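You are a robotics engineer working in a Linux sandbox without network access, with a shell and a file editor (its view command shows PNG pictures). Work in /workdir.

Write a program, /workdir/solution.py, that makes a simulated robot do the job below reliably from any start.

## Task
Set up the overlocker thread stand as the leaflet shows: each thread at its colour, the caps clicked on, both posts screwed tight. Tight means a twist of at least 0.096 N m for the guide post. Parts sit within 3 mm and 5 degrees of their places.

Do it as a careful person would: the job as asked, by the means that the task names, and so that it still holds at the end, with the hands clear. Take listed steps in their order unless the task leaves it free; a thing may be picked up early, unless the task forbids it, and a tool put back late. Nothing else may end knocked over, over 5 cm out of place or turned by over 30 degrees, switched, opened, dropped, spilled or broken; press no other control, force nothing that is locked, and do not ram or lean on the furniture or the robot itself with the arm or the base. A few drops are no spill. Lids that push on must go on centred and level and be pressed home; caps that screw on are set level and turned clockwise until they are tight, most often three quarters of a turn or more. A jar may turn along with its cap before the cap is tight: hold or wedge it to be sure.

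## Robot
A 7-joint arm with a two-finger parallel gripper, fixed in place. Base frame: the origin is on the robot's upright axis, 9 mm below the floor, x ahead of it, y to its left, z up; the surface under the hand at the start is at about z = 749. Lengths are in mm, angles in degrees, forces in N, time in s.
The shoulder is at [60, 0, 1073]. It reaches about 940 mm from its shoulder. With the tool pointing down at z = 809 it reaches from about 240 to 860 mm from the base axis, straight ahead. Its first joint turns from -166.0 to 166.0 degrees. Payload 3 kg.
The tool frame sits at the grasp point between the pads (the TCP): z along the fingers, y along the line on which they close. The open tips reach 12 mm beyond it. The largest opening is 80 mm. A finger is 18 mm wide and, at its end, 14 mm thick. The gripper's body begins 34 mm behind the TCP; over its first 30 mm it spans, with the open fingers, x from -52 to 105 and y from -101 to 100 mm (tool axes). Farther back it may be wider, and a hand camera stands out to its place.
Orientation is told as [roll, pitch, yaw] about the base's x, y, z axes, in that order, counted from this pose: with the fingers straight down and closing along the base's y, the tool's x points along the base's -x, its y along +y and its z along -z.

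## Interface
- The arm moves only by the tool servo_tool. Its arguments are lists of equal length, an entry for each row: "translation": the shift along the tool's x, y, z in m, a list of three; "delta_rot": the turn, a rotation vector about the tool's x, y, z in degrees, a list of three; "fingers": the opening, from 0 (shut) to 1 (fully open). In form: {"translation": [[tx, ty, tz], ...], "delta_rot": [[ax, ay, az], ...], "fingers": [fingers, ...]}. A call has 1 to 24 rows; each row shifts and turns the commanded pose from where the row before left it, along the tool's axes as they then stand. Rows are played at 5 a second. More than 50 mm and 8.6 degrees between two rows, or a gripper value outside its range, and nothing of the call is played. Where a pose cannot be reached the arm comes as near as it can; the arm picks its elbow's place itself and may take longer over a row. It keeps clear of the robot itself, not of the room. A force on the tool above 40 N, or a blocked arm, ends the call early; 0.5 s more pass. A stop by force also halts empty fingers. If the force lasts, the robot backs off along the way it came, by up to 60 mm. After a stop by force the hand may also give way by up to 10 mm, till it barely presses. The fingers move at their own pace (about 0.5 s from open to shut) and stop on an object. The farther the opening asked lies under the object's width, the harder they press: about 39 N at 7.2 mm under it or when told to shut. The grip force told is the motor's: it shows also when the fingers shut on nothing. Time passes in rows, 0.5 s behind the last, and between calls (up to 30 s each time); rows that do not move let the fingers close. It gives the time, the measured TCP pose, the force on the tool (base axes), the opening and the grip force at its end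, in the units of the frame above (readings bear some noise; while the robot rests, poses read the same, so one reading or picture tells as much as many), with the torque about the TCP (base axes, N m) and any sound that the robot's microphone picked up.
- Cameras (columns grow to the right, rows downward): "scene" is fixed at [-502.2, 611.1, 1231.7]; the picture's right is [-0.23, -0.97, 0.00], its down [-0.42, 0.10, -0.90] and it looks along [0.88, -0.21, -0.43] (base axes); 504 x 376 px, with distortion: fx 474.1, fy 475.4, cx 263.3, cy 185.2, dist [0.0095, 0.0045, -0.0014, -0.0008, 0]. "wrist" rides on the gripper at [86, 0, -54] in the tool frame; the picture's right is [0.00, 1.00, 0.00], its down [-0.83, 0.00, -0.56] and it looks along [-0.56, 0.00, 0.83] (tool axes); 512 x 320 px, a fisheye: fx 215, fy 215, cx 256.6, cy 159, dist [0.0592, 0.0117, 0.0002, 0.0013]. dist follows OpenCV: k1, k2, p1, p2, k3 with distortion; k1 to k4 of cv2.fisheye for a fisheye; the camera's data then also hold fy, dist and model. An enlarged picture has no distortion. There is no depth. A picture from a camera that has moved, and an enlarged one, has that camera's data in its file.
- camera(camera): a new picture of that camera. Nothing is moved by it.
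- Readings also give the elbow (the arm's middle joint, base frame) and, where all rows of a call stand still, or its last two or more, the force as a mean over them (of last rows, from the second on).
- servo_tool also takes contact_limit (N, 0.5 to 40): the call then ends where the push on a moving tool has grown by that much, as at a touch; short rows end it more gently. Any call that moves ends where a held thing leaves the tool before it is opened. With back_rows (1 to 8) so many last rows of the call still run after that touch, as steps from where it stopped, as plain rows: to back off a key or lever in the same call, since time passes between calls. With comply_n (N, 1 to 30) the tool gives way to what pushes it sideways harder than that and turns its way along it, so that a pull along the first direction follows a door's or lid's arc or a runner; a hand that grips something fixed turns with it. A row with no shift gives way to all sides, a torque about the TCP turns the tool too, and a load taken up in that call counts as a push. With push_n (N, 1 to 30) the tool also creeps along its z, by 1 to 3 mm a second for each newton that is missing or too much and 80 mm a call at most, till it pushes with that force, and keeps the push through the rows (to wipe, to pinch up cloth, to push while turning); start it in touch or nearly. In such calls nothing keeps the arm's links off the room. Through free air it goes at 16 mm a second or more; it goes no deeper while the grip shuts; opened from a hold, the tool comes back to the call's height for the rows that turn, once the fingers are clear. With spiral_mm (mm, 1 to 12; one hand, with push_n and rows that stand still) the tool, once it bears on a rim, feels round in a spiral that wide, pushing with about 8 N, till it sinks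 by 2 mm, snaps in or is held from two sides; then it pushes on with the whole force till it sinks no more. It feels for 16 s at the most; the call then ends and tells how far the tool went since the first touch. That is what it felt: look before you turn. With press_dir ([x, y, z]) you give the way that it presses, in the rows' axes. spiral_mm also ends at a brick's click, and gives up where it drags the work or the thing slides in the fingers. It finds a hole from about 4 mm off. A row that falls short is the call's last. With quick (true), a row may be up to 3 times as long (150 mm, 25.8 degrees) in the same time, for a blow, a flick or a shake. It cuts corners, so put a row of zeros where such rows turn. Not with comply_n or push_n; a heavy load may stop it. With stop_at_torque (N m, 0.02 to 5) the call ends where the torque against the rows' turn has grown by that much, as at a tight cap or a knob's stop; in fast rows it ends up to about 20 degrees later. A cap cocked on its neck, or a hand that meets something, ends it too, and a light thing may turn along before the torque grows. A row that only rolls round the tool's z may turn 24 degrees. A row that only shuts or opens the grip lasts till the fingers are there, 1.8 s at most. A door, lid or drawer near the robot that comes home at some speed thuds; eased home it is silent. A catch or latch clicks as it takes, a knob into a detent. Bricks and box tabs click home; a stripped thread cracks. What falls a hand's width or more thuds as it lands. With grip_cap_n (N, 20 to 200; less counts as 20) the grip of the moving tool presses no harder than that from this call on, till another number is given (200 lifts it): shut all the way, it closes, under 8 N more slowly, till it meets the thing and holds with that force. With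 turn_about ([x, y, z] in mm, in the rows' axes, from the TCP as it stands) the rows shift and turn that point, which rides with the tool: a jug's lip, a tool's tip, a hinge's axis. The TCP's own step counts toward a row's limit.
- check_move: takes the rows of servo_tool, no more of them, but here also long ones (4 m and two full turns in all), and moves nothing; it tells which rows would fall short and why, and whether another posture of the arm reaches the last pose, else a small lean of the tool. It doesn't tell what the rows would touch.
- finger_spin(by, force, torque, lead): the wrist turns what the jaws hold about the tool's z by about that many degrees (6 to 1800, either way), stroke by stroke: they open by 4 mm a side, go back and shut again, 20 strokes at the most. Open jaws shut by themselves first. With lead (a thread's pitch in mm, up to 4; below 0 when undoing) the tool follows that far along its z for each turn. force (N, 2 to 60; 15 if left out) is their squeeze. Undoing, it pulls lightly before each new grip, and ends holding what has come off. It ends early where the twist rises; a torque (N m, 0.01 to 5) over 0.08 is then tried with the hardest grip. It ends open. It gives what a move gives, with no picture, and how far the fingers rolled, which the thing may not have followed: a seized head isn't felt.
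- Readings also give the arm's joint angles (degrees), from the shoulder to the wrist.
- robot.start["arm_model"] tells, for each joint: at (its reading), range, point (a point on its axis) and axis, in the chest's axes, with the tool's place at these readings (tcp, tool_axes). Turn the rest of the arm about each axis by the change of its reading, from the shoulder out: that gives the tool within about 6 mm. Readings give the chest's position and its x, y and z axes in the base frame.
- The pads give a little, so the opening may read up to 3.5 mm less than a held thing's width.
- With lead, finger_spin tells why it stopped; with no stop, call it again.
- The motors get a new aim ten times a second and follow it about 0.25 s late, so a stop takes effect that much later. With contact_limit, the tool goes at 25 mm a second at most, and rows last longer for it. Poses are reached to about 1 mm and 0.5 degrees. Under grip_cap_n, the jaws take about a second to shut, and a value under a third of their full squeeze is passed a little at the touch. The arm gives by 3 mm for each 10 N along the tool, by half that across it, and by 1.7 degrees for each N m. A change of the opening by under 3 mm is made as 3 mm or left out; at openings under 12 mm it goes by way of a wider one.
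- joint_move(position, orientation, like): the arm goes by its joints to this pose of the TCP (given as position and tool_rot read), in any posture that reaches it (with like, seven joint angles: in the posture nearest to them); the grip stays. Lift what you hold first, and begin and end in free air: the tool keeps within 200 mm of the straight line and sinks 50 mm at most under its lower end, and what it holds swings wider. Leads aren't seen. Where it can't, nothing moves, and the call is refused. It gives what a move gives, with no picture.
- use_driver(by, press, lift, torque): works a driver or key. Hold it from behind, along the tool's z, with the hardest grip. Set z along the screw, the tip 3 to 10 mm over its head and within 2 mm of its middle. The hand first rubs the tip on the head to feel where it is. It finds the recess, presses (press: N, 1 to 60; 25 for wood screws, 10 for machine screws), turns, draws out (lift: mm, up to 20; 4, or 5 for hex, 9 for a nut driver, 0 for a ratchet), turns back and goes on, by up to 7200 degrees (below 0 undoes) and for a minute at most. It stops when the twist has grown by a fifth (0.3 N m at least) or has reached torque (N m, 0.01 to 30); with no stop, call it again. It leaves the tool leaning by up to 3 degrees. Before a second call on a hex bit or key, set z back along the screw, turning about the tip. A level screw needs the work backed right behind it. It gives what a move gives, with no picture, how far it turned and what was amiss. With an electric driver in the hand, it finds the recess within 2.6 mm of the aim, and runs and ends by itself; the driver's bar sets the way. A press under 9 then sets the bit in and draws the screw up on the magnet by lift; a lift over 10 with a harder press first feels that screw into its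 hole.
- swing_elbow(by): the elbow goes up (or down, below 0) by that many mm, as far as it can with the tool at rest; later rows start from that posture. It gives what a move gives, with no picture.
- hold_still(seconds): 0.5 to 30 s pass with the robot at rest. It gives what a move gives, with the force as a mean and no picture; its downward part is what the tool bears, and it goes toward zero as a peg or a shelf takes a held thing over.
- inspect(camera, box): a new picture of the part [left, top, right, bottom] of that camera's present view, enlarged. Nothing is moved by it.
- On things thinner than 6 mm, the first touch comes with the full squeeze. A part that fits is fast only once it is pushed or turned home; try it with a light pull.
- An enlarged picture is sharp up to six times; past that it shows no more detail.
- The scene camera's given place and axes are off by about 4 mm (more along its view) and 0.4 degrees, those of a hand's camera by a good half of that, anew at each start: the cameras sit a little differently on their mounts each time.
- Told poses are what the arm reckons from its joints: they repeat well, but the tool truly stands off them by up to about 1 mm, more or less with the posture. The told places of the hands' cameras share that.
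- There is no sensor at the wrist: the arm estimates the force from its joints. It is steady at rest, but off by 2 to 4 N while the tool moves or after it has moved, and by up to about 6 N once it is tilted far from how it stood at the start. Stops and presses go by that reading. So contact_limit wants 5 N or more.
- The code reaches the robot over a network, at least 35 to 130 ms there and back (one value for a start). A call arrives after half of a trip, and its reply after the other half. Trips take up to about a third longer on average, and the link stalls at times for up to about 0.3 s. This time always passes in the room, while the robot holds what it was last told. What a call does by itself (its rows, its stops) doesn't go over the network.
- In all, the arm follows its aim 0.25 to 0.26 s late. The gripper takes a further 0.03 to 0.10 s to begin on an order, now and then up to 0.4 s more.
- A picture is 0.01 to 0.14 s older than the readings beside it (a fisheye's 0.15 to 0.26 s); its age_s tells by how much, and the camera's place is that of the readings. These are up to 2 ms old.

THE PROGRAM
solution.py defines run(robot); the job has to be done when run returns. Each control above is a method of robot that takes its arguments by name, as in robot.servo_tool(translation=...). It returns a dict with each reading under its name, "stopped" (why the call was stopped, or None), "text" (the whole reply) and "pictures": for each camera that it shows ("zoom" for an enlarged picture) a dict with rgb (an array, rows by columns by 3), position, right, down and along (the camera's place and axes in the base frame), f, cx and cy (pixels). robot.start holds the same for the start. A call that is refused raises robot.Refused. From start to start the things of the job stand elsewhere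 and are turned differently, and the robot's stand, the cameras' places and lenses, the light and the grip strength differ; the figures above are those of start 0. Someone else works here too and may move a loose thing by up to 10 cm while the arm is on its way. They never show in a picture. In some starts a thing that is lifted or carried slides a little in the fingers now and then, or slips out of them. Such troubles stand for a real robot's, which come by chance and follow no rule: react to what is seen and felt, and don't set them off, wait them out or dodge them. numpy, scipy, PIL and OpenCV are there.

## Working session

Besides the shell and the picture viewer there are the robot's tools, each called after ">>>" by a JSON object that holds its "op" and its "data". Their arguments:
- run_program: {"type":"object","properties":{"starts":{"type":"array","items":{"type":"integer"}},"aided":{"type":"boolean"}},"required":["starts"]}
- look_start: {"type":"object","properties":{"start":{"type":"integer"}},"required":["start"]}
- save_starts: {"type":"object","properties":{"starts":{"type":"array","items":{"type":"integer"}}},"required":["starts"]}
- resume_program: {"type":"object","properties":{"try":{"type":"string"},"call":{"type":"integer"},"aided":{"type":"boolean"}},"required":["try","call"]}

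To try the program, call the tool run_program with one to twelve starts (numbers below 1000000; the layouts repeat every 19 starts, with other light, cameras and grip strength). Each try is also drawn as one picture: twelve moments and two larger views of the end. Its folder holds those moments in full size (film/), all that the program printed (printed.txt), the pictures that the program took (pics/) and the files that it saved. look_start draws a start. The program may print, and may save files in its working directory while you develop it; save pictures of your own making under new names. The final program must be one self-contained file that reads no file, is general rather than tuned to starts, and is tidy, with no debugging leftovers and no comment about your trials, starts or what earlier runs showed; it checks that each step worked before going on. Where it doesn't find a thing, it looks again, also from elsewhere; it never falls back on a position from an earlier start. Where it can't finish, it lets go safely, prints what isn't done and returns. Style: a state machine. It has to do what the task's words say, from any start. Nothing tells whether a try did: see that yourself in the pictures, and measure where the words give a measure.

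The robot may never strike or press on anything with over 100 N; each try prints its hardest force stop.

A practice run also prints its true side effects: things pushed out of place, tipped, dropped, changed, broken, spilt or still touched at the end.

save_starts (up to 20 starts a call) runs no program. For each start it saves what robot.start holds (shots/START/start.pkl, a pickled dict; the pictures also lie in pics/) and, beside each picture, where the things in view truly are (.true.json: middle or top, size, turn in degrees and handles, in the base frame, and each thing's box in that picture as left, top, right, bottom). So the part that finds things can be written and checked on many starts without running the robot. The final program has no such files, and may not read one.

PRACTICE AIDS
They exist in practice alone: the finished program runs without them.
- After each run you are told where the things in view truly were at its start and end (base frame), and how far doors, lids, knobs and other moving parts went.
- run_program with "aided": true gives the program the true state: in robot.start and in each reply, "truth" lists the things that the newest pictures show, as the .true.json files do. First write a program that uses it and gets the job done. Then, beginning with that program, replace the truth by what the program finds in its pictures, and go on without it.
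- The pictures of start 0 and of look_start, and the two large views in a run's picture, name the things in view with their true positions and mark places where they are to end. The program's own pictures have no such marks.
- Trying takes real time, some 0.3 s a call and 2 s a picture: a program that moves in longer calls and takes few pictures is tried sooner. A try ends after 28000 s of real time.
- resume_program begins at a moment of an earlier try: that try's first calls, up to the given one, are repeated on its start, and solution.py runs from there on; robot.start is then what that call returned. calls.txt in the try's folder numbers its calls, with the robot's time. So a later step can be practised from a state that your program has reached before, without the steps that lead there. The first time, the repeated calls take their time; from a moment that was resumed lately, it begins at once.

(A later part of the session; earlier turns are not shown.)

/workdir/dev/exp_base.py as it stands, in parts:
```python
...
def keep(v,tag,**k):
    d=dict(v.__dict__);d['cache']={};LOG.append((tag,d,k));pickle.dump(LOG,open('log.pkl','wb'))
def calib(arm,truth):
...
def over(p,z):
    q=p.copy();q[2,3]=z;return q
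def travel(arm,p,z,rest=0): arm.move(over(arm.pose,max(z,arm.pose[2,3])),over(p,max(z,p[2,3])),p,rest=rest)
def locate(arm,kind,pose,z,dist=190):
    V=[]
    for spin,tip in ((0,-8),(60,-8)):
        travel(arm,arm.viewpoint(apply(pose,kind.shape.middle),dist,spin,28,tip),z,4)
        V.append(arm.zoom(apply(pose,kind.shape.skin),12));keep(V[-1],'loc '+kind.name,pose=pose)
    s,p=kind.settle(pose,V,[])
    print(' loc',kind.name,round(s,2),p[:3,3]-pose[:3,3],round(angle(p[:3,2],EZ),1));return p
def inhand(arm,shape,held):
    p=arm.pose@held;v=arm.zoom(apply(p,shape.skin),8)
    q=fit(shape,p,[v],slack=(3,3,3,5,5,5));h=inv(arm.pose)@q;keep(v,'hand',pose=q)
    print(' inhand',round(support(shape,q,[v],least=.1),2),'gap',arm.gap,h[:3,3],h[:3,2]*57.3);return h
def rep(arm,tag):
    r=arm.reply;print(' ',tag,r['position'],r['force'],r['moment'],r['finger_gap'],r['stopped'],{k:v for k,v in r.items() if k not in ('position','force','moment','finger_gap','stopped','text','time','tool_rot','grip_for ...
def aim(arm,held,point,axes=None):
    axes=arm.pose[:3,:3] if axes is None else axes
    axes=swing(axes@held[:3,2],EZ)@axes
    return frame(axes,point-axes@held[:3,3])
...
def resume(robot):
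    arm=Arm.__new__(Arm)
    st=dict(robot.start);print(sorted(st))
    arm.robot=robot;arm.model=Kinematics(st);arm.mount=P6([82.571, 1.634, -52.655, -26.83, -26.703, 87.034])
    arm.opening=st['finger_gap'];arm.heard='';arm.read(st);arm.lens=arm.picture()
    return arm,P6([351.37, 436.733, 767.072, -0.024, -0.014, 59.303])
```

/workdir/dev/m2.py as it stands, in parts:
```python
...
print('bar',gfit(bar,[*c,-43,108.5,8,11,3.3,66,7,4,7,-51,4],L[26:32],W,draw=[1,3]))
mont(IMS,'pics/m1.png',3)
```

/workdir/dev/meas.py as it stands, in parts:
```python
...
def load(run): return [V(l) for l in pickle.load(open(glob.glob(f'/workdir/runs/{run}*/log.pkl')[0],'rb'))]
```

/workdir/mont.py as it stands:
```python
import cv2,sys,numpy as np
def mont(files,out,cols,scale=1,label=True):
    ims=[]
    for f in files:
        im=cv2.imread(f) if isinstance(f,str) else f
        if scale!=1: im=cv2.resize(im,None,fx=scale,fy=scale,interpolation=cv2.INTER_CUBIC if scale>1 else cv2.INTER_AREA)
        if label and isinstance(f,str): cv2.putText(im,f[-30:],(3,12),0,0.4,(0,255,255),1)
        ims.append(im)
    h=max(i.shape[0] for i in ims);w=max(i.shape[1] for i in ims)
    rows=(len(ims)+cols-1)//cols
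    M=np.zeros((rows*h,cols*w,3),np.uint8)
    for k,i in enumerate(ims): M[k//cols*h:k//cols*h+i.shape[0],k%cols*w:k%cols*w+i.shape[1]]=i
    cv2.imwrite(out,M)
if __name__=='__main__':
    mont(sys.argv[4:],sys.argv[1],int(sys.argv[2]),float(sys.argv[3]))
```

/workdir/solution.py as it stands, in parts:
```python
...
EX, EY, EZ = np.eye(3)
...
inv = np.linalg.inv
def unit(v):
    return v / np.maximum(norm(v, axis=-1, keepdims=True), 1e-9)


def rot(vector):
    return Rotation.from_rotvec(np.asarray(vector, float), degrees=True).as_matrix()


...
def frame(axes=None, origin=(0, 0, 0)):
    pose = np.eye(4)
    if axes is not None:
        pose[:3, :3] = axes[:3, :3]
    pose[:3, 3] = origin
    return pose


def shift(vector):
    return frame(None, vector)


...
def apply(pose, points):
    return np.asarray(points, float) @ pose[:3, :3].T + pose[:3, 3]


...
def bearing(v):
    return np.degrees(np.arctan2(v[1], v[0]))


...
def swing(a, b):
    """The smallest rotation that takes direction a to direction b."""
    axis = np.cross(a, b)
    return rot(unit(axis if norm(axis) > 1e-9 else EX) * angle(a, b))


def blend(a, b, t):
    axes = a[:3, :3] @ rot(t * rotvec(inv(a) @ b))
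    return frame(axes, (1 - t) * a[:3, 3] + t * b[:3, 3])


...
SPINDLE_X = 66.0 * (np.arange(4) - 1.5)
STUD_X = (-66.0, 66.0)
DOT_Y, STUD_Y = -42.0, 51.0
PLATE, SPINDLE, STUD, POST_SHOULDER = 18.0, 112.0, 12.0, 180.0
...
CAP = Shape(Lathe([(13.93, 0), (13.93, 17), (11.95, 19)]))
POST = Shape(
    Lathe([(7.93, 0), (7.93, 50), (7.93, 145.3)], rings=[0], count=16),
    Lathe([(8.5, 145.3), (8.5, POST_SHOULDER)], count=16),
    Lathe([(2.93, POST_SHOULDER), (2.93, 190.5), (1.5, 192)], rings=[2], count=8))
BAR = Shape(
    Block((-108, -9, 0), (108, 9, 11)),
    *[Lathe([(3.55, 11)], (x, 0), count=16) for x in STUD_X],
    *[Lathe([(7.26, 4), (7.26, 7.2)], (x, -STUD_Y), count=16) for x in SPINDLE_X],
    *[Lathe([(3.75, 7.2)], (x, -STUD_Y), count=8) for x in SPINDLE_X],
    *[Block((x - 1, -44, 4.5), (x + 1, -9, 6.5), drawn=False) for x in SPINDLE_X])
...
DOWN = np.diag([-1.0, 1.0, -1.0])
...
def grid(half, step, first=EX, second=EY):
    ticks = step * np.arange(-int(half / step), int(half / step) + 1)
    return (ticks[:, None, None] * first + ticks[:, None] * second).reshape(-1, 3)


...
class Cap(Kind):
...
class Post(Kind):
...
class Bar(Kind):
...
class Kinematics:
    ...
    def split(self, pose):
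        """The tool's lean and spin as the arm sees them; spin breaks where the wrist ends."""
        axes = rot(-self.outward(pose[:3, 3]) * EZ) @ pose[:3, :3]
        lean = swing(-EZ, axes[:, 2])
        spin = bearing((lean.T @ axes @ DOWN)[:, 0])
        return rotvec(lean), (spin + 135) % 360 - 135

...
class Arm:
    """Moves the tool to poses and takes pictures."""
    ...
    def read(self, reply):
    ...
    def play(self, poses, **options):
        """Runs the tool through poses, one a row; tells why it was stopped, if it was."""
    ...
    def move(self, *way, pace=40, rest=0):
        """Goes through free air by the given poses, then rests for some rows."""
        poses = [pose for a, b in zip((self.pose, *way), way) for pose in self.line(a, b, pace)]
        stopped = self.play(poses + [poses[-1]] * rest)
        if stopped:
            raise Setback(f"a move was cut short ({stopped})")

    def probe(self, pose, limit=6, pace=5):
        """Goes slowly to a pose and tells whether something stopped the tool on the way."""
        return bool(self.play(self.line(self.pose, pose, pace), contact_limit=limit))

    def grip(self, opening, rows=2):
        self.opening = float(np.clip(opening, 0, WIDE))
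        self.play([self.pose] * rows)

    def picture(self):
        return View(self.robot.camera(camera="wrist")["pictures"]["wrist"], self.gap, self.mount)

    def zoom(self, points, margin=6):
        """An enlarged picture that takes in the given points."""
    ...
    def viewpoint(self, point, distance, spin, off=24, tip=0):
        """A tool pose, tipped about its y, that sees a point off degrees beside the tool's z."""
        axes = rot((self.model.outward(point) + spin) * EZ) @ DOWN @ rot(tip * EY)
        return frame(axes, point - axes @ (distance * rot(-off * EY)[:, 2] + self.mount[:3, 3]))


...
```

```bash
cd /workdir && sed -e "s/stopped in row \([0-9]*\): the force on the tool changed by as much as was asked; the commanded pose now lies on the row's line, as far along as the tool got/STOP\1/; s/'stopped in row [0-9]*': \"[^\"]*\"//" runs/008_start0/printed.txt | cut -c1-220
```

```text
['arm_model', 'chest axes', 'chest position', 'elbow', 'finger_gap', 'force', 'grip_force', 'joint angles', "joints allow a turn about the tool's z of", 'moment', 'pictures', 'position', 'stopped', 'text', 'time', 'tool_
 loc yellow thread 0.96 [ 0.19 -0.03  0.07] 0.3
  grip [147.4, 757.6, 835.5] [-2.3, -0.8, 2.5] [0.08, -0.24, 0.12] 43.9 None {}
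 inhand 0.92 gap 43.9 [-0.76  0.41 80.54] [  0.44  -0.53 -57.3 ]
  in -0.2 [300.7, 350.6, 847.4] [-1.2, -0.7, -0.5] [0.16, -0.08, 0.0] 43.9 STOP3 {}
  open [300.7, 350.6, 847.4] [-1.2, -1.0, 0.2] [0.17, -0.07, 0.0] 60.0 None {}
 loc green thread 0.94 [-0.22  0.25  0.12] 0.3
  grip [229.8, 702.6, 835.0] [-1.7, -0.3, 0.2] [-0.02, -0.15, 0.1] 43.6 None {}
 inhand 0.54 gap 42.6 [ 1.2  -0.09 81.23] [ -2.78   0.02 -57.23]
  in 5.6 [338.3, 406.2, 853.9] [-0.2, -0.8, 0.8] [-0.08, 0.02, 0.22] 42.6 STOP3 {}
  open [338.3, 406.2, 854.0] [-0.3, -0.8, 1.1] [-0.06, 0.02, 0.22] 59.5 None {}
 loc red thread 0.94 [ 0.07  0.47 -0.34] 0.3
  grip [271.4, 623.4, 830.8] [-1.5, -0.4, -0.1] [-0.01, -0.14, 0.01] 44.2 None {}
 inhand 0.84 gap 44.2 [ 0.67 -0.25 75.96] [  0.3    0.35 -57.3 ]
  in 1.8 [367.1, 464.8, 844.8] [-1.3, -0.6, 1.5] [0.1, -0.18, 0.13] 44.2 STOP3 {}
  open [367.1, 464.8, 844.9] [-0.7, 0.5, 0.9] [-0.06, -0.09, 0.13] 60.1 None {}
 loc blue thread 0.94 [-0.28  0.89  0.05] 0.3
  grip [136.1, 612.3, 830.8] [-1.1, -1.0, 0.1] [0.1, 0.05, 0.21] 44.2 None {}
 inhand 0.54 gap 43.2 [ 1.37  0.27 75.62] [ -1.31   0.03 -57.29]
  in 6.4 [401.3, 522.5, 849.1] [0.0, -0.7, -0.3] [0.08, -0.1, 0.15] 43.2 STOP3 {}
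  open [401.3, 522.5, 849.1] [-0.6, -0.4, -1.1] [0.09, -0.05, 0.16] 60.1 None {}
 loc cap 0.97 [-0.49  0.35  0.07] 1.3
  grip [24.8, 613.3, 769.4] [-2.1, 0.5, 0.5] [-0.04, -0.16, 0.13] 26.4 None {}
 inhand 0.94 gap 26.4 [-2.71 -0.13 15.42] [  1.2    0.1  -57.29]
  in 109.8 [302.0, 351.2, 892.3] [-4.1, 0.6, 3.4] [0.13, -0.06, 0.17] 26.4 STOP7 {}
: [[1.0, 0.0, 0.0001], [0.0, 1.0, 0.0], [-0.0001, 0.0, 1.0]]
STOP7
  in 95.4 [301.5, 351.0, 877.9] [-4.3, 2.1, 0.2] [0.1, -0.05, 0.23] 26.4 STOP11 {'heard': 'snap', }
: [[1.0, 0.0, 0.0], [0.0, 1.0, -0.0001], [0.0, 0.0001, 1.0]]
heard: snap
STOP11
  in 95.3 [301.7, 350.9, 877.8] [-4.5, 2.4, 2.5] [-0.04, -0.08, 0.2] 26.2 STOP4 {}
: [[1.0, 0.0, 0.0001], [0.0, 1.0, 0.0], [-0.0001, 0.0, 1.0]]
STOP4
 inhand 0.96 gap 26.2 [-2.9  -0.09 15.22] [  1.91   0.41 -57.27]
  open [301.7, 350.9, 877.8] [-0.7, 1.2, 1.4] [-0.08, -0.12, 0.2] 44.2 None {}
 loc cap 0.97 [-0.5   0.85 -0.14] 1.0
  grip [71.2, 540.3, 769.2] [-0.6, 0.6, -0.3] [0.08, -0.09, 0.01] 27.1 None {}
 inhand 0.93 gap 27.1 [-2.09 -0.11 15.09] [  1.16   0.14 -57.29]
  in 109.8 [335.8, 407.6, 892.0] [-3.1, 0.3, 2.2] [0.11, -0.06, 0.09] 27.1 STOP8 {}
  in 96.6 [335.2, 407.6, 878.8] [-5.6, 1.0, 2.4] [0.0, -0.01, 0.18] 27.1 STOP11 {}
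  in 96.5 [335.3, 407.6, 878.7] [-6.0, 1.5, 2.8] [-0.04, -0.05, 0.17] 27.1 STOP5 {}
 inhand 0.94 gap 27.1 [-2.32 -0.4  15.03] [  1.34   0.16 -57.28]
  open [335.3, 407.6, 878.8] [-1.8, 0.3, 1.2] [-0.07, -0.12, 0.16] 44.2 None {}
 loc cap 0.98 [-0.1   0.8  -0.34] 1.2
  grip [109.7, 499.3, 768.9] [-2.5, 0.0, 0.7] [0.01, 0.01, 0.19] 26.8 None {}
 inhand 0.91 gap 26.8 [-1.86  0.05 14.95] [  0.86   0.   -57.29]
  in 96.6 [368.7, 464.7, 878.6] [-4.8, 1.7, 1.4] [-0.06, -0.11, 0.13] 26.8 STOP13 {}
  in 96.4 [368.8, 464.7, 878.4] [-9.0, -0.4, 13.6] [-0.07, -0.01, 0.14] 26.8 None {}
  in 95.6 [368.6, 464.6, 877.6] [-6.1, 0.6, 1.7] [-0.08, -0.12, 0.07] 26.8 STOP5 {'heard': 'snap', }
 inhand 0.93 gap 26.8 [-2.25 -0.1  15.05] [  1.6    0.06 -57.28]
  open [369.4, 464.3, 877.6] [-2.5, 0.4, 0.8] [-0.11, -0.13, 0.14] 43.9 None {}
 loc cap 0.99 [-0.33  0.5   0.25] 1.2
  grip [214.7, 545.3, 769.5] [-0.7, 0.6, 1.6] [0.04, 0.05, 0.17] 27.0 None {}
 inhand 0.89 gap 27.0 [-2.86 -0.14 14.9 ] [  1.15  -0.02 -57.29]
  in 110.0 [403.0, 520.9, 892.0] [-1.0, 0.4, 0.9] [0.09, -0.14, 0.16] 27.0 STOP7 {}
  in 97.3 [402.8, 520.9, 879.3] [-5.2, -0.6, 3.4] [0.04, -0.21, 0.14] 27.0 STOP12 {}
  in 97.3 [402.9, 520.9, 879.3] [-5.2, -0.2, 3.7] [-0.01, -0.14, 0.12] 27.0 STOP5 {}
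 inhand 0.94 gap 27.0 [-2.78 -0.34 15.44] [  1.35   0.17 -57.28]
  open [405.0, 520.7, 879.1] [-2.3, 0.1, 1.2] [-0.09, -0.2, 0.08] 43.9 None {}
```

View /workdir/runs/008_start0/film.png

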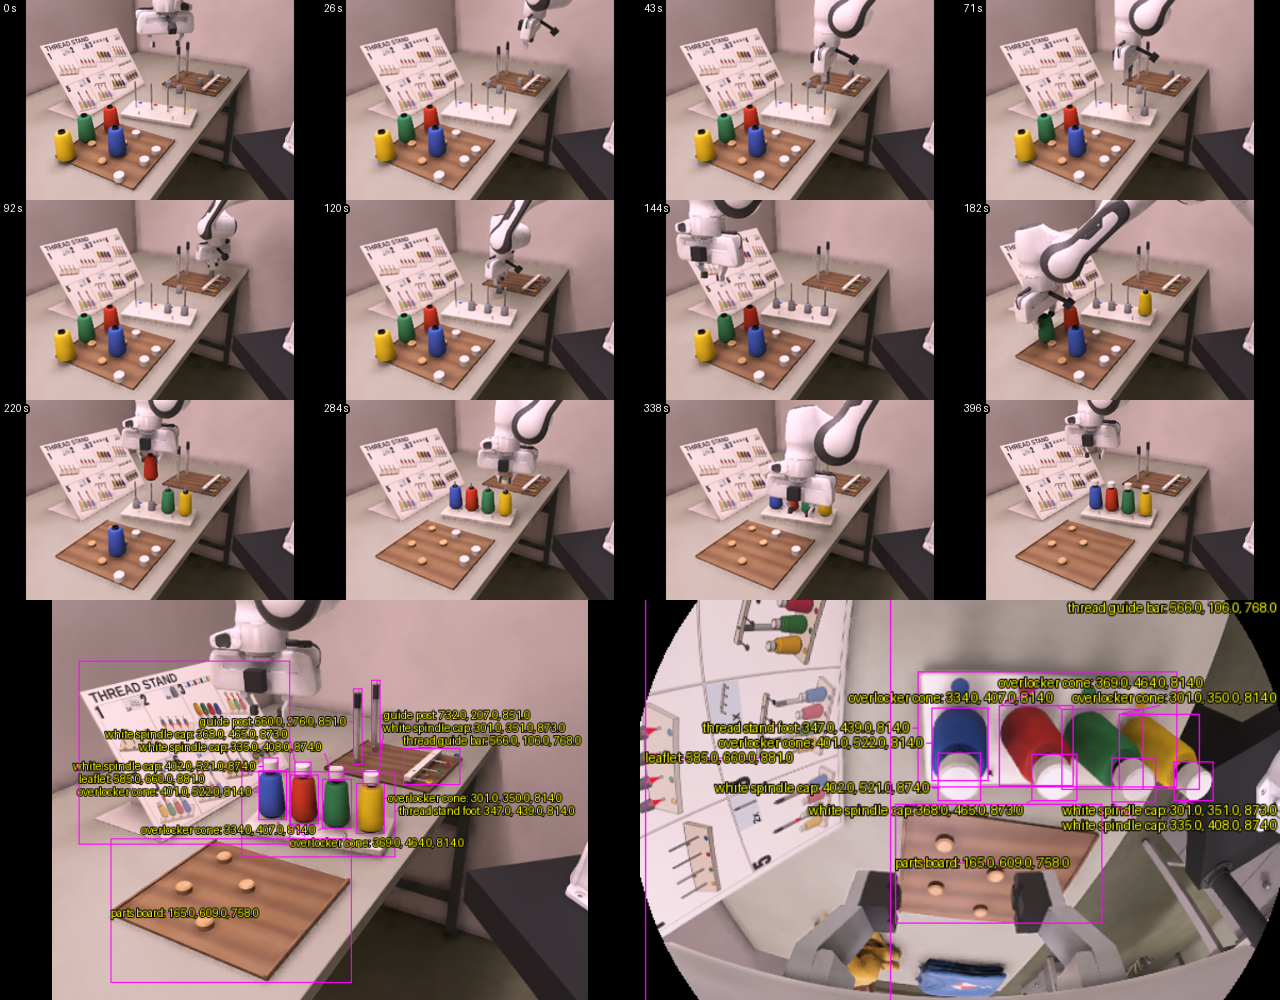

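```bash
cd /workdir && tail -1 runs/008_start0/calls.txt; python3 - <<'EOF'
s=open('dev/exp_base.py').read()
s=s.replace("r['finger_gap'],r['stopped'],{k:v for k,v in r.items() if k not in (","r['finger_gap'],(r['stopped'] or '')[:60],{k:v for k,v in r.items() if not k.startswith('stopped in') and k not in (").replace(";print(sorted(st))","")
open('dev/exp_base.py','w').write(s)
EOF
cat > dev/exp3.py <<'EOF'
def run(robot):
    arm,foot=resume(robot);T=foot[2,3]-PLATE;fy=bearing(foot[:3,0])
    axes=rot((fy+90)*EZ)@DOWN
    arm.grip(0)
    for k in (1,3,0):
        top=apply(foot,(SPINDLE_X[k],0,116))
        travel(arm,frame(axes,top+20*EZ),T+200,3)
        for z in (12,10,9,8,7,6,5,4,3,2,1):
            arm.play([frame(axes,top+z*EZ)]*4) if z==12 else arm.read(robot.servo_tool(translation=[[0,0,.001*(zz-z)]]+[[0,0,0]]*3,delta_rot=[[0,0,0]]*4,fingers=[0]*4))
            zz=z;print('  ',k,z,round(arm.pose[2,3]-top[2],1),arm.force[2],arm.reply.get('heard',''),end=';')
        print()
        arm.move(over(arm.pose,T+200))
    for k,c in enumerate([(660,276),(732,207)]):
        pose=locate(arm,Post(),shift((*c,755)),T+300,330)
        axes=rot(30*EZ)@DOWN
        g=frame(axes,apply(pose,(0,0,165)))
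        arm.opening=36;travel(arm,g@shift(-50*EZ),T+260);arm.move(g,pace=15,rest=1);arm.grip(0);rep(arm,'grip')
        held=inv(arm.pose)@pose
        arm.probe(shift(25*EZ)@arm.pose,12,5);rep(arm,'lift')
        axes=rot((fy+0)*EZ)@DOWN;tipp=apply(foot,(STUD_X[k],STUD_Y,STUD))
        travel(arm,aim(arm,held,tipp+15*EZ,axes),T+380,4)
        held=inhand(arm,POST,held)
        arm.move(aim(arm,held,tipp+5*EZ),rest=4)
        keep(arm.zoom(tipp+grid(20,10)),'stud',pose=arm.pose@held,foot=foot)
        arm.probe(aim(arm,held,tipp-14*EZ),6,2);rep(arm,f'in {(arm.pose@held)[2,3]-foot[2,3]:.1f}')
        keep(arm.zoom(tipp+grid(20,10)),'stud',pose=arm.pose@held,foot=foot)
        for i in range(4):
            arm.read(robot.finger_spin(by=720,force=20,torque=[.12,.15][k],lead=1.0));rep(arm,f"spin t={arm.reply['time']}")
            keep(arm.zoom(tipp+grid(20,10)),'stud',pose=arm.pose@held,foot=foot)
            print([ (t['centre'],t['yaw'],t['tilt']) for t in robot.camera(camera='wrist')['truth'] if 'post' in t['name']])
            if 'twist' in arm.reply['text'] or 'torque' in arm.reply['text']: break
        print(arm.reply['text'].split('chest axes')[1])
        arm.grip(40,2)
        arm.move(over(arm.pose,T+300))
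EOF
cat src/[a-e]_*.py dev/exp_base.py dev/exp3.py > solution.py
```

```text
214 395.7 s servo_tool
```

>>> {"op": "resume_program", "data": {"try": "008_start0", "call": 214, "aided": true}}

```text
start 0: the program ran to its end; ended at 644 s after 89 calls; force stops 0; side effects: none; picture: runs/009_start0/film.png
truly, at the start (base frame, mm): thread stand foot middle [347.0, 439.0, 814.0], turned 59.0 degrees; grey centring cone middle [590.0, 183.0, 773.0], turned -163.0 degrees; overlocker cone middle [147.0, 758.0, 802.0], turned -178.0 degrees; grey centring cone middle [604.0, 339.0, 770.0], turned -129.0 degrees; overlocker cone middle [230.0, 703.0, 802.0], turned 110.0 degrees; grey centring cone middle [694.0, 81.0, 773.0], turned -68.0 degrees; overlocker cone middle [271.0, 623.0, 802.0], turned -41.0 degrees; grey centring cone middle [536.0, 305.0, 767.0], turned 41.0 degrees; overlocker cone middle [136.0, 611.0, 802.0], turned 135.0 degrees; thread guide bar middle [565.0, 107.0, 768.0], turned -43.0 degrees; white spindle cap middle [25.0, 614.0, 764.0], turned 125.0 degrees; white spindle cap middle [72.0, 540.0, 764.0], turned 34.0 degrees; white spindle cap middle [110.0, 499.0, 764.0], turned -176.0 degrees; white spindle cap middle [215.0, 546.0, 764.0], turned -12.0 degrees; guide post middle [658.0, 277.0, 851.0], turned -43.0 degrees; guide post middle [731.0, 208.0, 851.0], turned -43.0 degrees
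truly, at the end (base frame, mm): thread stand foot middle [346.0, 439.0, 814.0], turned 59.0 degrees; overlocker cone middle [301.0, 351.0, 814.0], turned -89.0 degrees; grey centring cone middle [334.0, 409.0, 785.0], turned -118.0 degrees; overlocker cone middle [236.0, 687.0, 802.0], turned 116.0 degrees; grey centring cone middle [368.0, 465.0, 785.0], turned -24.0 degrees; overlocker cone middle [271.0, 623.0, 802.0], turned -41.0 degrees; grey centring cone middle [402.0, 521.0, 785.0], turned 56.0 degrees; overlocker cone middle [136.0, 611.0, 802.0], turned 135.0 degrees; thread guide bar middle [566.0, 106.0, 768.0], turned -44.0 degrees; white spindle cap middle [25.0, 614.0, 764.0], turned 125.0 degrees; white spindle cap middle [72.0, 540.0, 764.0], turned 34.0 degrees; white spindle cap middle [110.0, 499.0, 764.0], turned -176.0 degrees; white spindle cap middle [215.0, 546.0, 764.0], turned -12.0 degrees; guide post middle [273.0, 406.0, 863.0], turned -6.0 degrees; guide post middle [341.0, 520.0, 863.0], turned -14.0 degrees; leaflet middle [585.0, 660.0, 881.0], turned -43.0 degrees
 1 10 10.2 1.7 ;   1 9 9.4 1.5 ;   1 8 8.3 1.7 ;   1 7 7.8 3.0 ;   1 6 7.8 6.5 ;   1 5 7.8 8.8 ;   1 4 7.8 11.2 ;   1 3 7.8 13.5 ;   1 2 7.8 15.8 ;   1 1 7.8 18.0 ;
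   3 12 12.1 0.8 ;   3 10 10.2 0.7 ;   3 9 8.8 1.1 ;   3 8 7.9 1.5 ;   3 7 7.9 3.5 ;   3 6 7.9 5.4 ;   3 5 7.9 7.4 ;   3 4 7.9 9.3 ;   3 3 7.9 11.1 ;   3 2 7.9 13.1 ;   3 1 7.9 15.0 ;
   0 12 12.8 2.0 ;   0 10 10.3 2.3 ;   0 9 9.6 2.0 ;   0 8 8.3 1.9 ;   0 7 7.9 2.8 ;   0 6 7.9 6.7 ;   0 5 7.9 9.2 ;   0 4 7.9 11.7 ;   0 3 7.9 14.1 ;   0 2 7.9 16.6 ;   0 1 7.9 16.7 ;
 loc guide post 0.84 [-0.6   0.01 -0.13] 0.0
  grip [659.5, 275.8, 919.3] [-0.3, -0.3, 0.8] [-0.05, 0.05, 0.1] 18.0  {}
  lift [659.2, 275.5, 944.8] [-0.6, -0.1, 0.2] [-0.08, -0.01, 0.08] 18.0  {}
 inhand 0.97 gap 18.0 [ -0.64  -0.13 163.84] [  0.26   0.01 -57.3 ]
  in 4.5 [273.6, 406.4, 935.4] [-3.9, 0.6, -2.2] [0.0, -0.11, 0.09] 18.0 stopped in row 9: the force on the tool changed by as much a {}
  spin t=454.2 [273.4, 406.5, 932.5] [-1.6, 1.0, -0.1] [-0.13, -0.03, 0.13] 28.9  {'fingers rolled': 720.0, 'strokes': 6}
[([273.0, 406.0, 865.0], -13.0, 0), ([732.0, 207.0, 851.0], -44.0, 0)]
  spin t=509.6 [273.6, 406.1, 931.4] [-0.2, -0.3, 0.6] [0.04, 0.05, 0.11] 28.9 the twist at the wrist rose to the torque asked for {'fingers rolled': 678.0, 'strokes': 7}
[([273.0, 406.0, 863.0], -6.0, 0), ([732.0, 207.0, 851.0], -44.0, 0)]
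: [[1.0, 0.0, 0.0], [0.0, 1.0, 0.0], [0.0, 0.0, 1.0]]
fingers rolled: 678.0
strokes: 7
stopped: the twist at the wrist rose to the torque asked for
 loc guide post 0.88 [ 0.12 -0.33 -0.13] 0.1
  grip [732.0, 206.1, 919.8] [-1.3, -0.2, 1.1] [-0.05, -0.13, 0.16] 18.0  {}
  lift [732.1, 205.9, 944.7] [-1.2, 0.4, 0.2] [0.11, -0.17, 0.08] 18.0  {}
 inhand 0.94 gap 18.0 [ -0.23   0.49 164.91] [ -0.02  -0.17 -57.3 ]
  in 4.0 [340.8, 519.6, 936.0] [-0.4, -1.1, 0.6] [0.03, -0.08, 0.05] 18.0 stopped in row 9: the force on the tool changed by as much a {}
  spin t=586.7 [340.7, 519.5, 934.2] [-0.3, 0.4, -0.1] [0.18, -0.1, 0.15] 28.9  {'fingers rolled': 720.0, 'strokes': 6}
[([273.0, 406.0, 863.0], -6.0, 0), ([341.0, 520.0, 865.0], -15.0, 0)]
  spin t=641.5 [340.9, 519.5, 932.3] [-1.2, 0.0, -0.7] [0.1, -0.18, 0.02] 28.8 the twist at the wrist rose to the torque asked for {'fingers rolled': 678.0, 'strokes': 7}
[([273.0, 406.0, 863.0], -6.0, 0), ([341.0, 520.0, 863.0], -14.0, 0)]
: [[1.0, 0.0, 0.0], [0.0, 1.0, 0.0], [0.0, 0.0, 1.0]]
fingers rolled: 678.0
strokes: 7
stopped: the twist at the wrist rose to the torque asked for
```

```bash
cd /workdir && cat > dev/exp4.py <<'EOF'
def run(robot):
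    arm=Arm(robot);truth=robot.start['truth']
    foot=calib(arm,truth);T=foot[2,3]-PLATE;fy=bearing(foot[:3,0])
    S=robot.start['pictures']['scene']
    def tr(n): return [(t['centre'],t['yaw'],t['tilt']) for t in robot.camera(camera='scene')['truth'] if any(x in t['name'] for x in n)]
    def show():
        p=np.array([-50,560,1080.]);d=unit(S['position']-p);d[2]=0;d=unit(d)
        a=frame(rot(80*EZ)@DOWN,p);travel(arm,a,T+300)
        b=frame(swing(-EZ,d)@a[:3,:3],p);arm.play([blend(a,b,t) for t in np.linspace(0,1,14)[1:]]+[b]*3)
        q=np.array([S['right'],S['down'],S['along']])@((arm.pose@held)[:3,3]-S['position']);u=q[:2]/q[2]*S['f']+[S['cx'],S['cy']]
        robot.inspect(camera='scene',box=[int(u[0]-50),int(u[1]-38),int(u[0]+50),int(u[1]+38)])
        arm.play([blend(b,a,t) for t in np.linspace(0,1,14)[1:]])
    for k,c in enumerate([(110,499),(215,546)]):
        pose=locate(arm,Cap(),shift((*c,755)),T+200,200)
        g=frame(rot(50*EZ)@DOWN,apply(pose,(0,0,14)))
        arm.opening=44;travel(arm,g@shift(-50*EZ),T+150);arm.move(g,pace=15,rest=4);held=inv(arm.pose)@pose;inhand(arm,CAP,held);arm.grip(0);rep(arm,'grip')
        if k==0: show()
        axes=rot((fy+90)*EZ)@DOWN;tipp=apply(foot,(SPINDLE_X[k],0,SPINDLE))
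        travel(arm,aim(arm,held,tipp+15*EZ,axes),T+200,4)
        inhand(arm,CAP,held);held=frame(DOWN,held[:3,3])
        arm.move(aim(arm,held,tipp+1*EZ),rest=3)
        for i in range(28):
            arm.read(robot.servo_tool(translation=[[0,0,.001]]+[[0,0,0]]*3,delta_rot=[[0,0,0]]*4,fingers=[0]*4))
            print(round((arm.pose@held)[2,3]-foot[2,3],1),arm.force[2],arm.reply.get('heard',''),end=';')
        print()
        arm.grip(44,4);rep(arm,'open')
        arm.move(over(arm.pose,T+230))
        p=frame(None,tipp-16*EZ)
        for spin in (-60,30,120):
            arm.move(arm.viewpoint(tipp,170,spin,30,0),rest=4);keep(arm.zoom(apply(p,CAP.skin),8),'capon',pose=p)
    print(tr(['cap','foot']))
    for k,c in enumerate([(658,277),(731,208)]):
        pose=locate(arm,Post(),shift((*c,755)),T+300,330)
        g=frame(rot(30*EZ)@DOWN,apply(pose,(0,0,165)))
        arm.opening=36;travel(arm,g@shift(-50*EZ),T+260);arm.move(g,pace=15,rest=1);arm.grip(0)
        held=inv(arm.pose)@pose
        if k==0: show()
        axes=rot((fy+0)*EZ)@DOWN;tipp=apply(foot,(STUD_X[k],STUD_Y,STUD))
        travel(arm,aim(arm,held,tipp+15*EZ,axes),T+380,4)
        held=inhand(arm,POST,held)
        arm.move(aim(arm,held,tipp+5*EZ),rest=4)
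        arm.probe(aim(arm,held,tipp-14*EZ),6,2);rep(arm,f'in {(arm.pose@held)[2,3]-foot[2,3]:.1f}')
        for tq in [(.15,),(.1,.15,.2,.3,.45,.7)][k]:
            arm.read(robot.finger_spin(by=1800,force=20,torque=tq,lead=1.0));rep(arm,f"spin {tq} t={arm.reply['time']}")
            print(tr(['post','foot']))
        arm.grip(40,2)
        arm.move(over(arm.pose,T+300))
EOF
cat src/[a-e]_*.py dev/exp_base.py dev/exp4.py > solution.py
```

```text
(no output)
```

>>> {"op": "run_program", "data": {"starts": [0], "aided": true}}

```text
start 0: the program crashed; ended at 127 s after 72 calls; force stops 1, the hardest at 50 N; side effects: cones blue is still touched; picture: runs/010_start0/film.png
truly, at the start (base frame, mm): thread stand foot middle [347.0, 439.0, 814.0], turned 59.0 degrees; grey centring cone middle [590.0, 183.0, 773.0], turned -163.0 degrees; overlocker cone middle [147.0, 758.0, 802.0], turned -178.0 degrees; grey centring cone middle [604.0, 339.0, 770.0], turned -129.0 degrees; overlocker cone middle [230.0, 703.0, 802.0], turned 110.0 degrees; grey centring cone middle [694.0, 81.0, 773.0], turned -68.0 degrees; overlocker cone middle [271.0, 623.0, 802.0], turned -41.0 degrees; grey centring cone middle [536.0, 305.0, 767.0], turned 41.0 degrees; overlocker cone middle [136.0, 611.0, 802.0], turned 135.0 degrees; thread guide bar middle [565.0, 107.0, 768.0], turned -43.0 degrees; white spindle cap middle [25.0, 614.0, 764.0], turned 125.0 degrees; white spindle cap middle [72.0, 540.0, 764.0], turned 34.0 degrees; white spindle cap middle [110.0, 499.0, 764.0], turned -176.0 degrees; white spindle cap middle [215.0, 546.0, 764.0], turned -12.0 degrees; guide post middle [658.0, 277.0, 851.0], turned -43.0 degrees; guide post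 middle [731.0, 208.0, 851.0], turned -43.0 degrees
truly, at the end (base frame, mm): thread stand foot middle [347.0, 439.0, 814.0], turned 59.0 degrees; grey centring cone middle [590.0, 183.0, 773.0], turned -163.0 degrees; overlocker cone middle [147.0, 758.0, 802.0], turned -178.0 degrees; overlocker cone middle [230.0, 703.0, 802.0], turned 110.0 degrees; grey centring cone middle [694.0, 81.0, 773.0], turned -68.0 degrees; overlocker cone middle [271.0, 623.0, 802.0], turned -41.0 degrees; grey centring cone middle [536.0, 305.0, 767.0], turned 41.0 degrees; overlocker cone middle [137.0, 612.0, 802.0], turned 136.0 degrees; thread guide bar middle [565.0, 107.0, 768.0], turned -43.0 degrees; white spindle cap middle [25.0, 614.0, 764.0], turned 125.0 degrees; white spindle cap middle [72.0, 540.0, 764.0], turned 34.0 degrees; white spindle cap middle [300.0, 352.0, 873.0], turned -73.0 degrees; white spindle cap middle [215.0, 546.0, 764.0], turned -12.0 degrees; guide post middle [658.0, 277.0, 851.0], turned -43.0 degrees; guide post middle [731.0, 208.0, 851.0], turned -43.0 degrees; parts board middle [165.0, 609.0, 758.0], turned -41.0 degrees
MOUNT [82.541, 1.58, -52.812, -26.826, -26.697, 87.014] FOOT [351.361, 436.724, 767.204, -0.013, -0.006, 59.324] 0.06
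 loc cap 0.97 [-0.15  0.68 -0.03] 1.3
 inhand 0.85 gap 43.9 [ 0.02  0.43 13.73] [  0.04  -0.15 -57.3 ]
  grip [110.8, 499.0, 768.8] [0.0, 0.4, -0.3] [-0.19, 0.15, 0.26] 26.8  {}
 inhand 0.86 gap 26.7 [-1.88 -0.15 14.82] [  0.82  -0.03 -57.29]
111.9 0.8 ;111.1 2.1 ;110.6 3.5 ;108.3 1.2 ;108.4 1.2 ;107.5 2.9 ;106.4 3.6 ;105.5 3.5 ;104.6 3.4 ;103.3 3.5 ;102.5 3.3 ;101.4 3.4 ;100.5 3.5 ;99.6 3.7 ;98.5 3.5 ;97.7 5.1 ;97.7 7.1 ;97.6 9.6 ;97.6 12.1 ;97.5 14.5 ;97.5 17.2 ;97.5 19.7 ;97.4 22.0 ;96.3 22.5 snap;96.3 24.8 ;96.3 27.4 ;96.3 29.9 ;96.3 32.4 ;
  open [300.8, 351.9, 877.3] [-0.4, -0.2, 0.8] [-0.03, 0.01, 0.2] 43.6  {}
 loc cap 0.99 [-0.38  0.74  0.16] 0.9
Traceback (most recent call last):
  File "solution.py", line 954, in run
    arm.opening=44;travel(arm,g@shift(-50*EZ),T+150);arm.move(g,pace=15,rest=4);held=inv(arm.pose)@pose;inhand(arm,CAP,held);arm.grip(0);rep(arm,'grip')
                                                     ~~~~~~~~^^^^^^^^^^^^^^^^^^
  File "solution.py", line 856, in move
    raise Setback(f"a move was cut short ({stopped})")
<run_path>.Setback: a move was cut short (stopped in row 5: the force on the tool passed its limit at 50 N (the readings are from after the stop); the commanded pose is now the measured one)
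```

```bash
cd /workdir && head -c 2500 runs/010_start0/printed.txt
```

```text
MOUNT [82.541, 1.58, -52.812, -26.826, -26.697, 87.014] FOOT [351.361, 436.724, 767.204, -0.013, -0.006, 59.324] 0.06
 loc cap 0.97 [-0.15  0.68 -0.03] 1.3
 inhand 0.85 gap 43.9 [ 0.02  0.43 13.73] [  0.04  -0.15 -57.3 ]
  grip [110.8, 499.0, 768.8] [0.0, 0.4, -0.3] [-0.19, 0.15, 0.26] 26.8  {}
 inhand 0.86 gap 26.7 [-1.88 -0.15 14.82] [  0.82  -0.03 -57.29]
111.9 0.8 ;111.1 2.1 ;110.6 3.5 ;108.3 1.2 ;108.4 1.2 ;107.5 2.9 ;106.4 3.6 ;105.5 3.5 ;104.6 3.4 ;103.3 3.5 ;102.5 3.3 ;101.4 3.4 ;100.5 3.5 ;99.6 3.7 ;98.5 3.5 ;97.7 5.1 ;97.7 7.1 ;97.6 9.6 ;97.6 12.1 ;97.5 14.5 ;97.5 17.2 ;97.5 19.7 ;97.4 22.0 ;96.3 22.5 snap;96.3 24.8 ;96.3 27.4 ;96.3 29.9 ;96.3 32.4 ;
  open [300.8, 351.9, 877.3] [-0.4, -0.2, 0.8] [-0.03, 0.01, 0.2] 43.6  {}
 loc cap 0.99 [-0.38  0.74  0.16] 0.9
Traceback (most recent call last):
  File "solution.py", line 954, in run
    arm.opening=44;travel(arm,g@shift(-50*EZ),T+150);arm.move(g,pace=15,rest=4);held=inv(arm.pose)@pose;inhand(arm,CAP,held);arm.grip(0);rep(arm,'grip')
                                                     ~~~~~~~~^^^^^^^^^^^^^^^^^^
  File "solution.py", line 856, in move
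    raise Setback(f"a move was cut short ({stopped})")
<run_path>.Setback: a move was cut short (stopped in row 5: the force on the tool passed its limit at 50 N (the readings are from after the stop); the commanded pose is now the measured one)
```

```bash
cd /workdir && python3 - <<'EOF'
s=open('dev/exp4.py').read()
s=s.replace("enumerate([(110,499),(215,546)])","enumerate([])")
s+='''    pose=locate(arm,Bar(),frame(rot(-43*EZ),(565,107,768))@shift((0,24.5,-5.5)),T+300,300)
    g=pose@frame(DOWN,(0,0,8));
    arm.opening=36;travel(arm,g@shift(-50*EZ),T+260);arm.move(g,pace=15,rest=1);arm.grip(0);rep(arm,'grip')
    held=inv(arm.pose)@pose
    seat=foot@shift((0,STUD_Y,POST_SHOULDER))
    travel(arm,shift(25*EZ)@seat@inv(held),T+280,4)
    held=inhand(arm,BAR,held);keep(arm.picture(),'bar',pose=arm.pose@held)
    arm.move(shift(15*EZ)@seat@inv(held),rest=3)
    for i in range(20):
        arm.read(robot.servo_tool(translation=[[0,0,.001]]+[[0,0,0]]*3,delta_rot=[[0,0,0]]*4,fingers=[0]*4))
        print(round((arm.pose@held)[2,3]-foot[2,3],1),arm.force[2],arm.reply.get('heard',''),end=';')
    arm.grip(40,3);arm.move(over(arm.pose,T+330))
'''
open('dev/exp4.py','w').write(s)
EOF
cat src/[a-e]_*.py dev/exp_base.py dev/exp4.py > solution.py
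```

```text
(no output)
```

>>> {"op": "run_program", "data": {"starts": [0], "aided": true}}

```text
start 0: the program crashed; ended at 137 s after 43 calls; force stops 0; side effects: none; picture: runs/011_start0/film.png
truly, at the start (base frame, mm): thread stand foot middle [347.0, 439.0, 814.0], turned 59.0 degrees; grey centring cone middle [590.0, 183.0, 773.0], turned -163.0 degrees; overlocker cone middle [147.0, 758.0, 802.0], turned -178.0 degrees; grey centring cone middle [604.0, 339.0, 770.0], turned -129.0 degrees; overlocker cone middle [230.0, 703.0, 802.0], turned 110.0 degrees; grey centring cone middle [694.0, 81.0, 773.0], turned -68.0 degrees; overlocker cone middle [271.0, 623.0, 802.0], turned -41.0 degrees; grey centring cone middle [536.0, 305.0, 767.0], turned 41.0 degrees; overlocker cone middle [136.0, 611.0, 802.0], turned 135.0 degrees; thread guide bar middle [565.0, 107.0, 768.0], turned -43.0 degrees; white spindle cap middle [25.0, 614.0, 764.0], turned 125.0 degrees; white spindle cap middle [72.0, 540.0, 764.0], turned 34.0 degrees; white spindle cap middle [110.0, 499.0, 764.0], turned -176.0 degrees; white spindle cap middle [215.0, 546.0, 764.0], turned -12.0 degrees; guide post middle [658.0, 277.0, 851.0], turned -43.0 degrees; guide post middle [731.0, 208.0, 851.0], turned -43.0 degrees
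truly, at the end (base frame, mm): thread stand foot middle [347.0, 439.0, 814.0], turned 59.0 degrees; grey centring cone middle [590.0, 183.0, 773.0], turned -163.0 degrees; overlocker cone middle [147.0, 758.0, 802.0], turned -178.0 degrees; grey centring cone middle [604.0, 339.0, 770.0], turned -129.0 degrees; overlocker cone middle [230.0, 703.0, 802.0], turned 110.0 degrees; grey centring cone middle [694.0, 81.0, 773.0], turned -68.0 degrees; overlocker cone middle [271.0, 623.0, 802.0], turned -41.0 degrees; grey centring cone middle [536.0, 305.0, 767.0], turned 41.0 degrees; overlocker cone middle [136.0, 611.0, 802.0], turned 135.0 degrees; thread guide bar middle [565.0, 107.0, 768.0], turned -43.0 degrees; white spindle cap middle [25.0, 614.0, 764.0], turned 125.0 degrees; white spindle cap middle [72.0, 540.0, 764.0], turned 34.0 degrees; white spindle cap middle [110.0, 499.0, 764.0], turned -176.0 degrees; white spindle cap middle [215.0, 546.0, 764.0], turned -12.0 degrees; guide post middle [273.0, 406.0, 864.0], turned 75.0 degrees; guide post middle [731.0, 209.0, 851.0], turned -60.0 degrees
MOUNT [82.61, 1.65, -52.75, -26.826, -26.716, 87.031] FOOT [351.367, 436.731, 767.124, -0.024, -0.02, 59.309] 0.043
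[([347.0, 439.0, 814.0], 59.0, 0), ([25.0, 614.0, 764.0], 125.0, 0), ([72.0, 540.0, 764.0], 34.0, 0), ([110.0, 499.0, 764.0], -176.0, 0), ([215.0, 546.0, 764.0], -12.0, 0)]
 loc guide post 0.84 [ 0.32  0.39 -0.31] 0.1
 inhand 0.95 gap 18.0 [ -0.55   0.09 163.54] [  0.42   0.05 -57.3 ]
  in 4.0 [273.7, 406.6, 934.7] [0.5, 0.3, 0.7] [0.1, 0.1, 0.03] 18.0 stopped in row 9: the force on the tool changed by as much a {}
  spin 0.15 t=119.2 [273.4, 406.1, 931.8] [-0.3, -0.9, 1.2] [0.07, 0.05, 0.09] 28.9  {'fingers rolled': 990.0, 'strokes': 7}
[([347.0, 439.0, 814.0], 59.0, 0), ([273.0, 406.0, 864.0], 75.0, 0), ([730.0, 208.0, 851.0], -43.0, 0)]
 loc guide post 0.88 [-0.43  0.54  0.16] 0.1
Traceback (most recent call last):
  File "solution.py", line 977, in run
    travel(arm,aim(arm,held,tipp+15*EZ,axes),T+380,4)
    ~~~~~~^^^^^^^^^^^^^^^^^^^^^^^^^^^^^^^^^^^^^^^^^^^
  File "solution.py", line 914, in travel
    def travel(arm,p,z,rest=0): arm.move(over(arm.pose,max(z,arm.pose[2,3])),over(p,max(z,p[2,3])),p,rest=rest)
                                ~~~~~~~~^^^^^^^^^^^^^^^^^^^^^^^^^^^^^^^^^^^^^^^^^^^^^^^^^^^^^^^^^^^^^^^^^^^^^^^
  File "solution.py", line 856, in move
    raise Setback(f"a move was cut short ({stopped})")
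<run_path>.Setback: a move was cut short (stopped in row 4: the held thing left the tool; the commanded pose is now the measured one)
```

```bash
cd /workdir && head -c 2200 runs/011_start0/printed.txt
```

```text
MOUNT [82.61, 1.65, -52.75, -26.826, -26.716, 87.031] FOOT [351.367, 436.731, 767.124, -0.024, -0.02, 59.309] 0.043
[([347.0, 439.0, 814.0], 59.0, 0), ([25.0, 614.0, 764.0], 125.0, 0), ([72.0, 540.0, 764.0], 34.0, 0), ([110.0, 499.0, 764.0], -176.0, 0), ([215.0, 546.0, 764.0], -12.0, 0)]
 loc guide post 0.84 [ 0.32  0.39 -0.31] 0.1
 inhand 0.95 gap 18.0 [ -0.55   0.09 163.54] [  0.42   0.05 -57.3 ]
  in 4.0 [273.7, 406.6, 934.7] [0.5, 0.3, 0.7] [0.1, 0.1, 0.03] 18.0 stopped in row 9: the force on the tool changed by as much a {}
  spin 0.15 t=119.2 [273.4, 406.1, 931.8] [-0.3, -0.9, 1.2] [0.07, 0.05, 0.09] 28.9  {'fingers rolled': 990.0, 'strokes': 7}
[([347.0, 439.0, 814.0], 59.0, 0), ([273.0, 406.0, 864.0], 75.0, 0), ([730.0, 208.0, 851.0], -43.0, 0)]
 loc guide post 0.88 [-0.43  0.54  0.16] 0.1
Traceback (most recent call last):
  File "solution.py", line 977, in run
    travel(arm,aim(arm,held,tipp+15*EZ,axes),T+380,4)
    ~~~~~~^^^^^^^^^^^^^^^^^^^^^^^^^^^^^^^^^^^^^^^^^^^
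  File "solution.py", line 914, in travel
    def travel(arm,p,z,rest=0): arm.move(over(arm.pose,max(z,arm.pose[2,3])),over(p,max(z,p[2,3])),p,rest=rest)
                                ~~~~~~~~^^^^^^^^^^^^^^^^^^^^^^^^^^^^^^^^^^^^^^^^^^^^^^^^^^^^^^^^^^^^^^^^^^^^^^^
  File "solution.py", line 856, in move
    raise Setback(f"a move was cut short ({stopped})")
<run_path>.Setback: a move was cut short (stopped in row 4: the held thing left the tool; the commanded pose is now the measured one)
```

```bash
cd /workdir && python3 - <<'EOF'
import glob,json,sys
from mont import mont
fs=[f[:-5]+'.png' for r in ('010','011') for f in sorted(glob.glob(f'runs/{r}_start0/pics/*zoom.json')) if json.load(open(f))['position'][0]<-400]
print(fs);mont(fs,'pics/m1.png',2)
s=open('dev/exp4.py').read()
s=s.replace("        if k==0: show()\n        axes=rot((fy+0)","        axes=rot((fy+0)")
s=s.replace("""        travel(arm,aim(arm,held,tipp+15*EZ,axes),T+380,4)
""","""        try: travel(arm,aim(arm,held,tipp+15*EZ,axes),T+380,4)
        except Setback as e:
            print(e);arm.opening=36;travel(arm,g@shift(-50*EZ),T+260);arm.move(g,pace=15,rest=1);arm.grip(0);travel(arm,aim(arm,held,tipp+15*EZ,axes),T+380,4)
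""").replace("[(.15,),(.1,.15,","[(.15,.15),(.1,.1,.1,.15,")
open('dev/exp4.py','w').write(s)
EOF
cat src/[a-e]_*.py dev/exp_base.py dev/exp4.py > solution.py
```

```text
['runs/010_start0/pics/032_zoom.png', 'runs/011_start0/pics/033_zoom.png']
```

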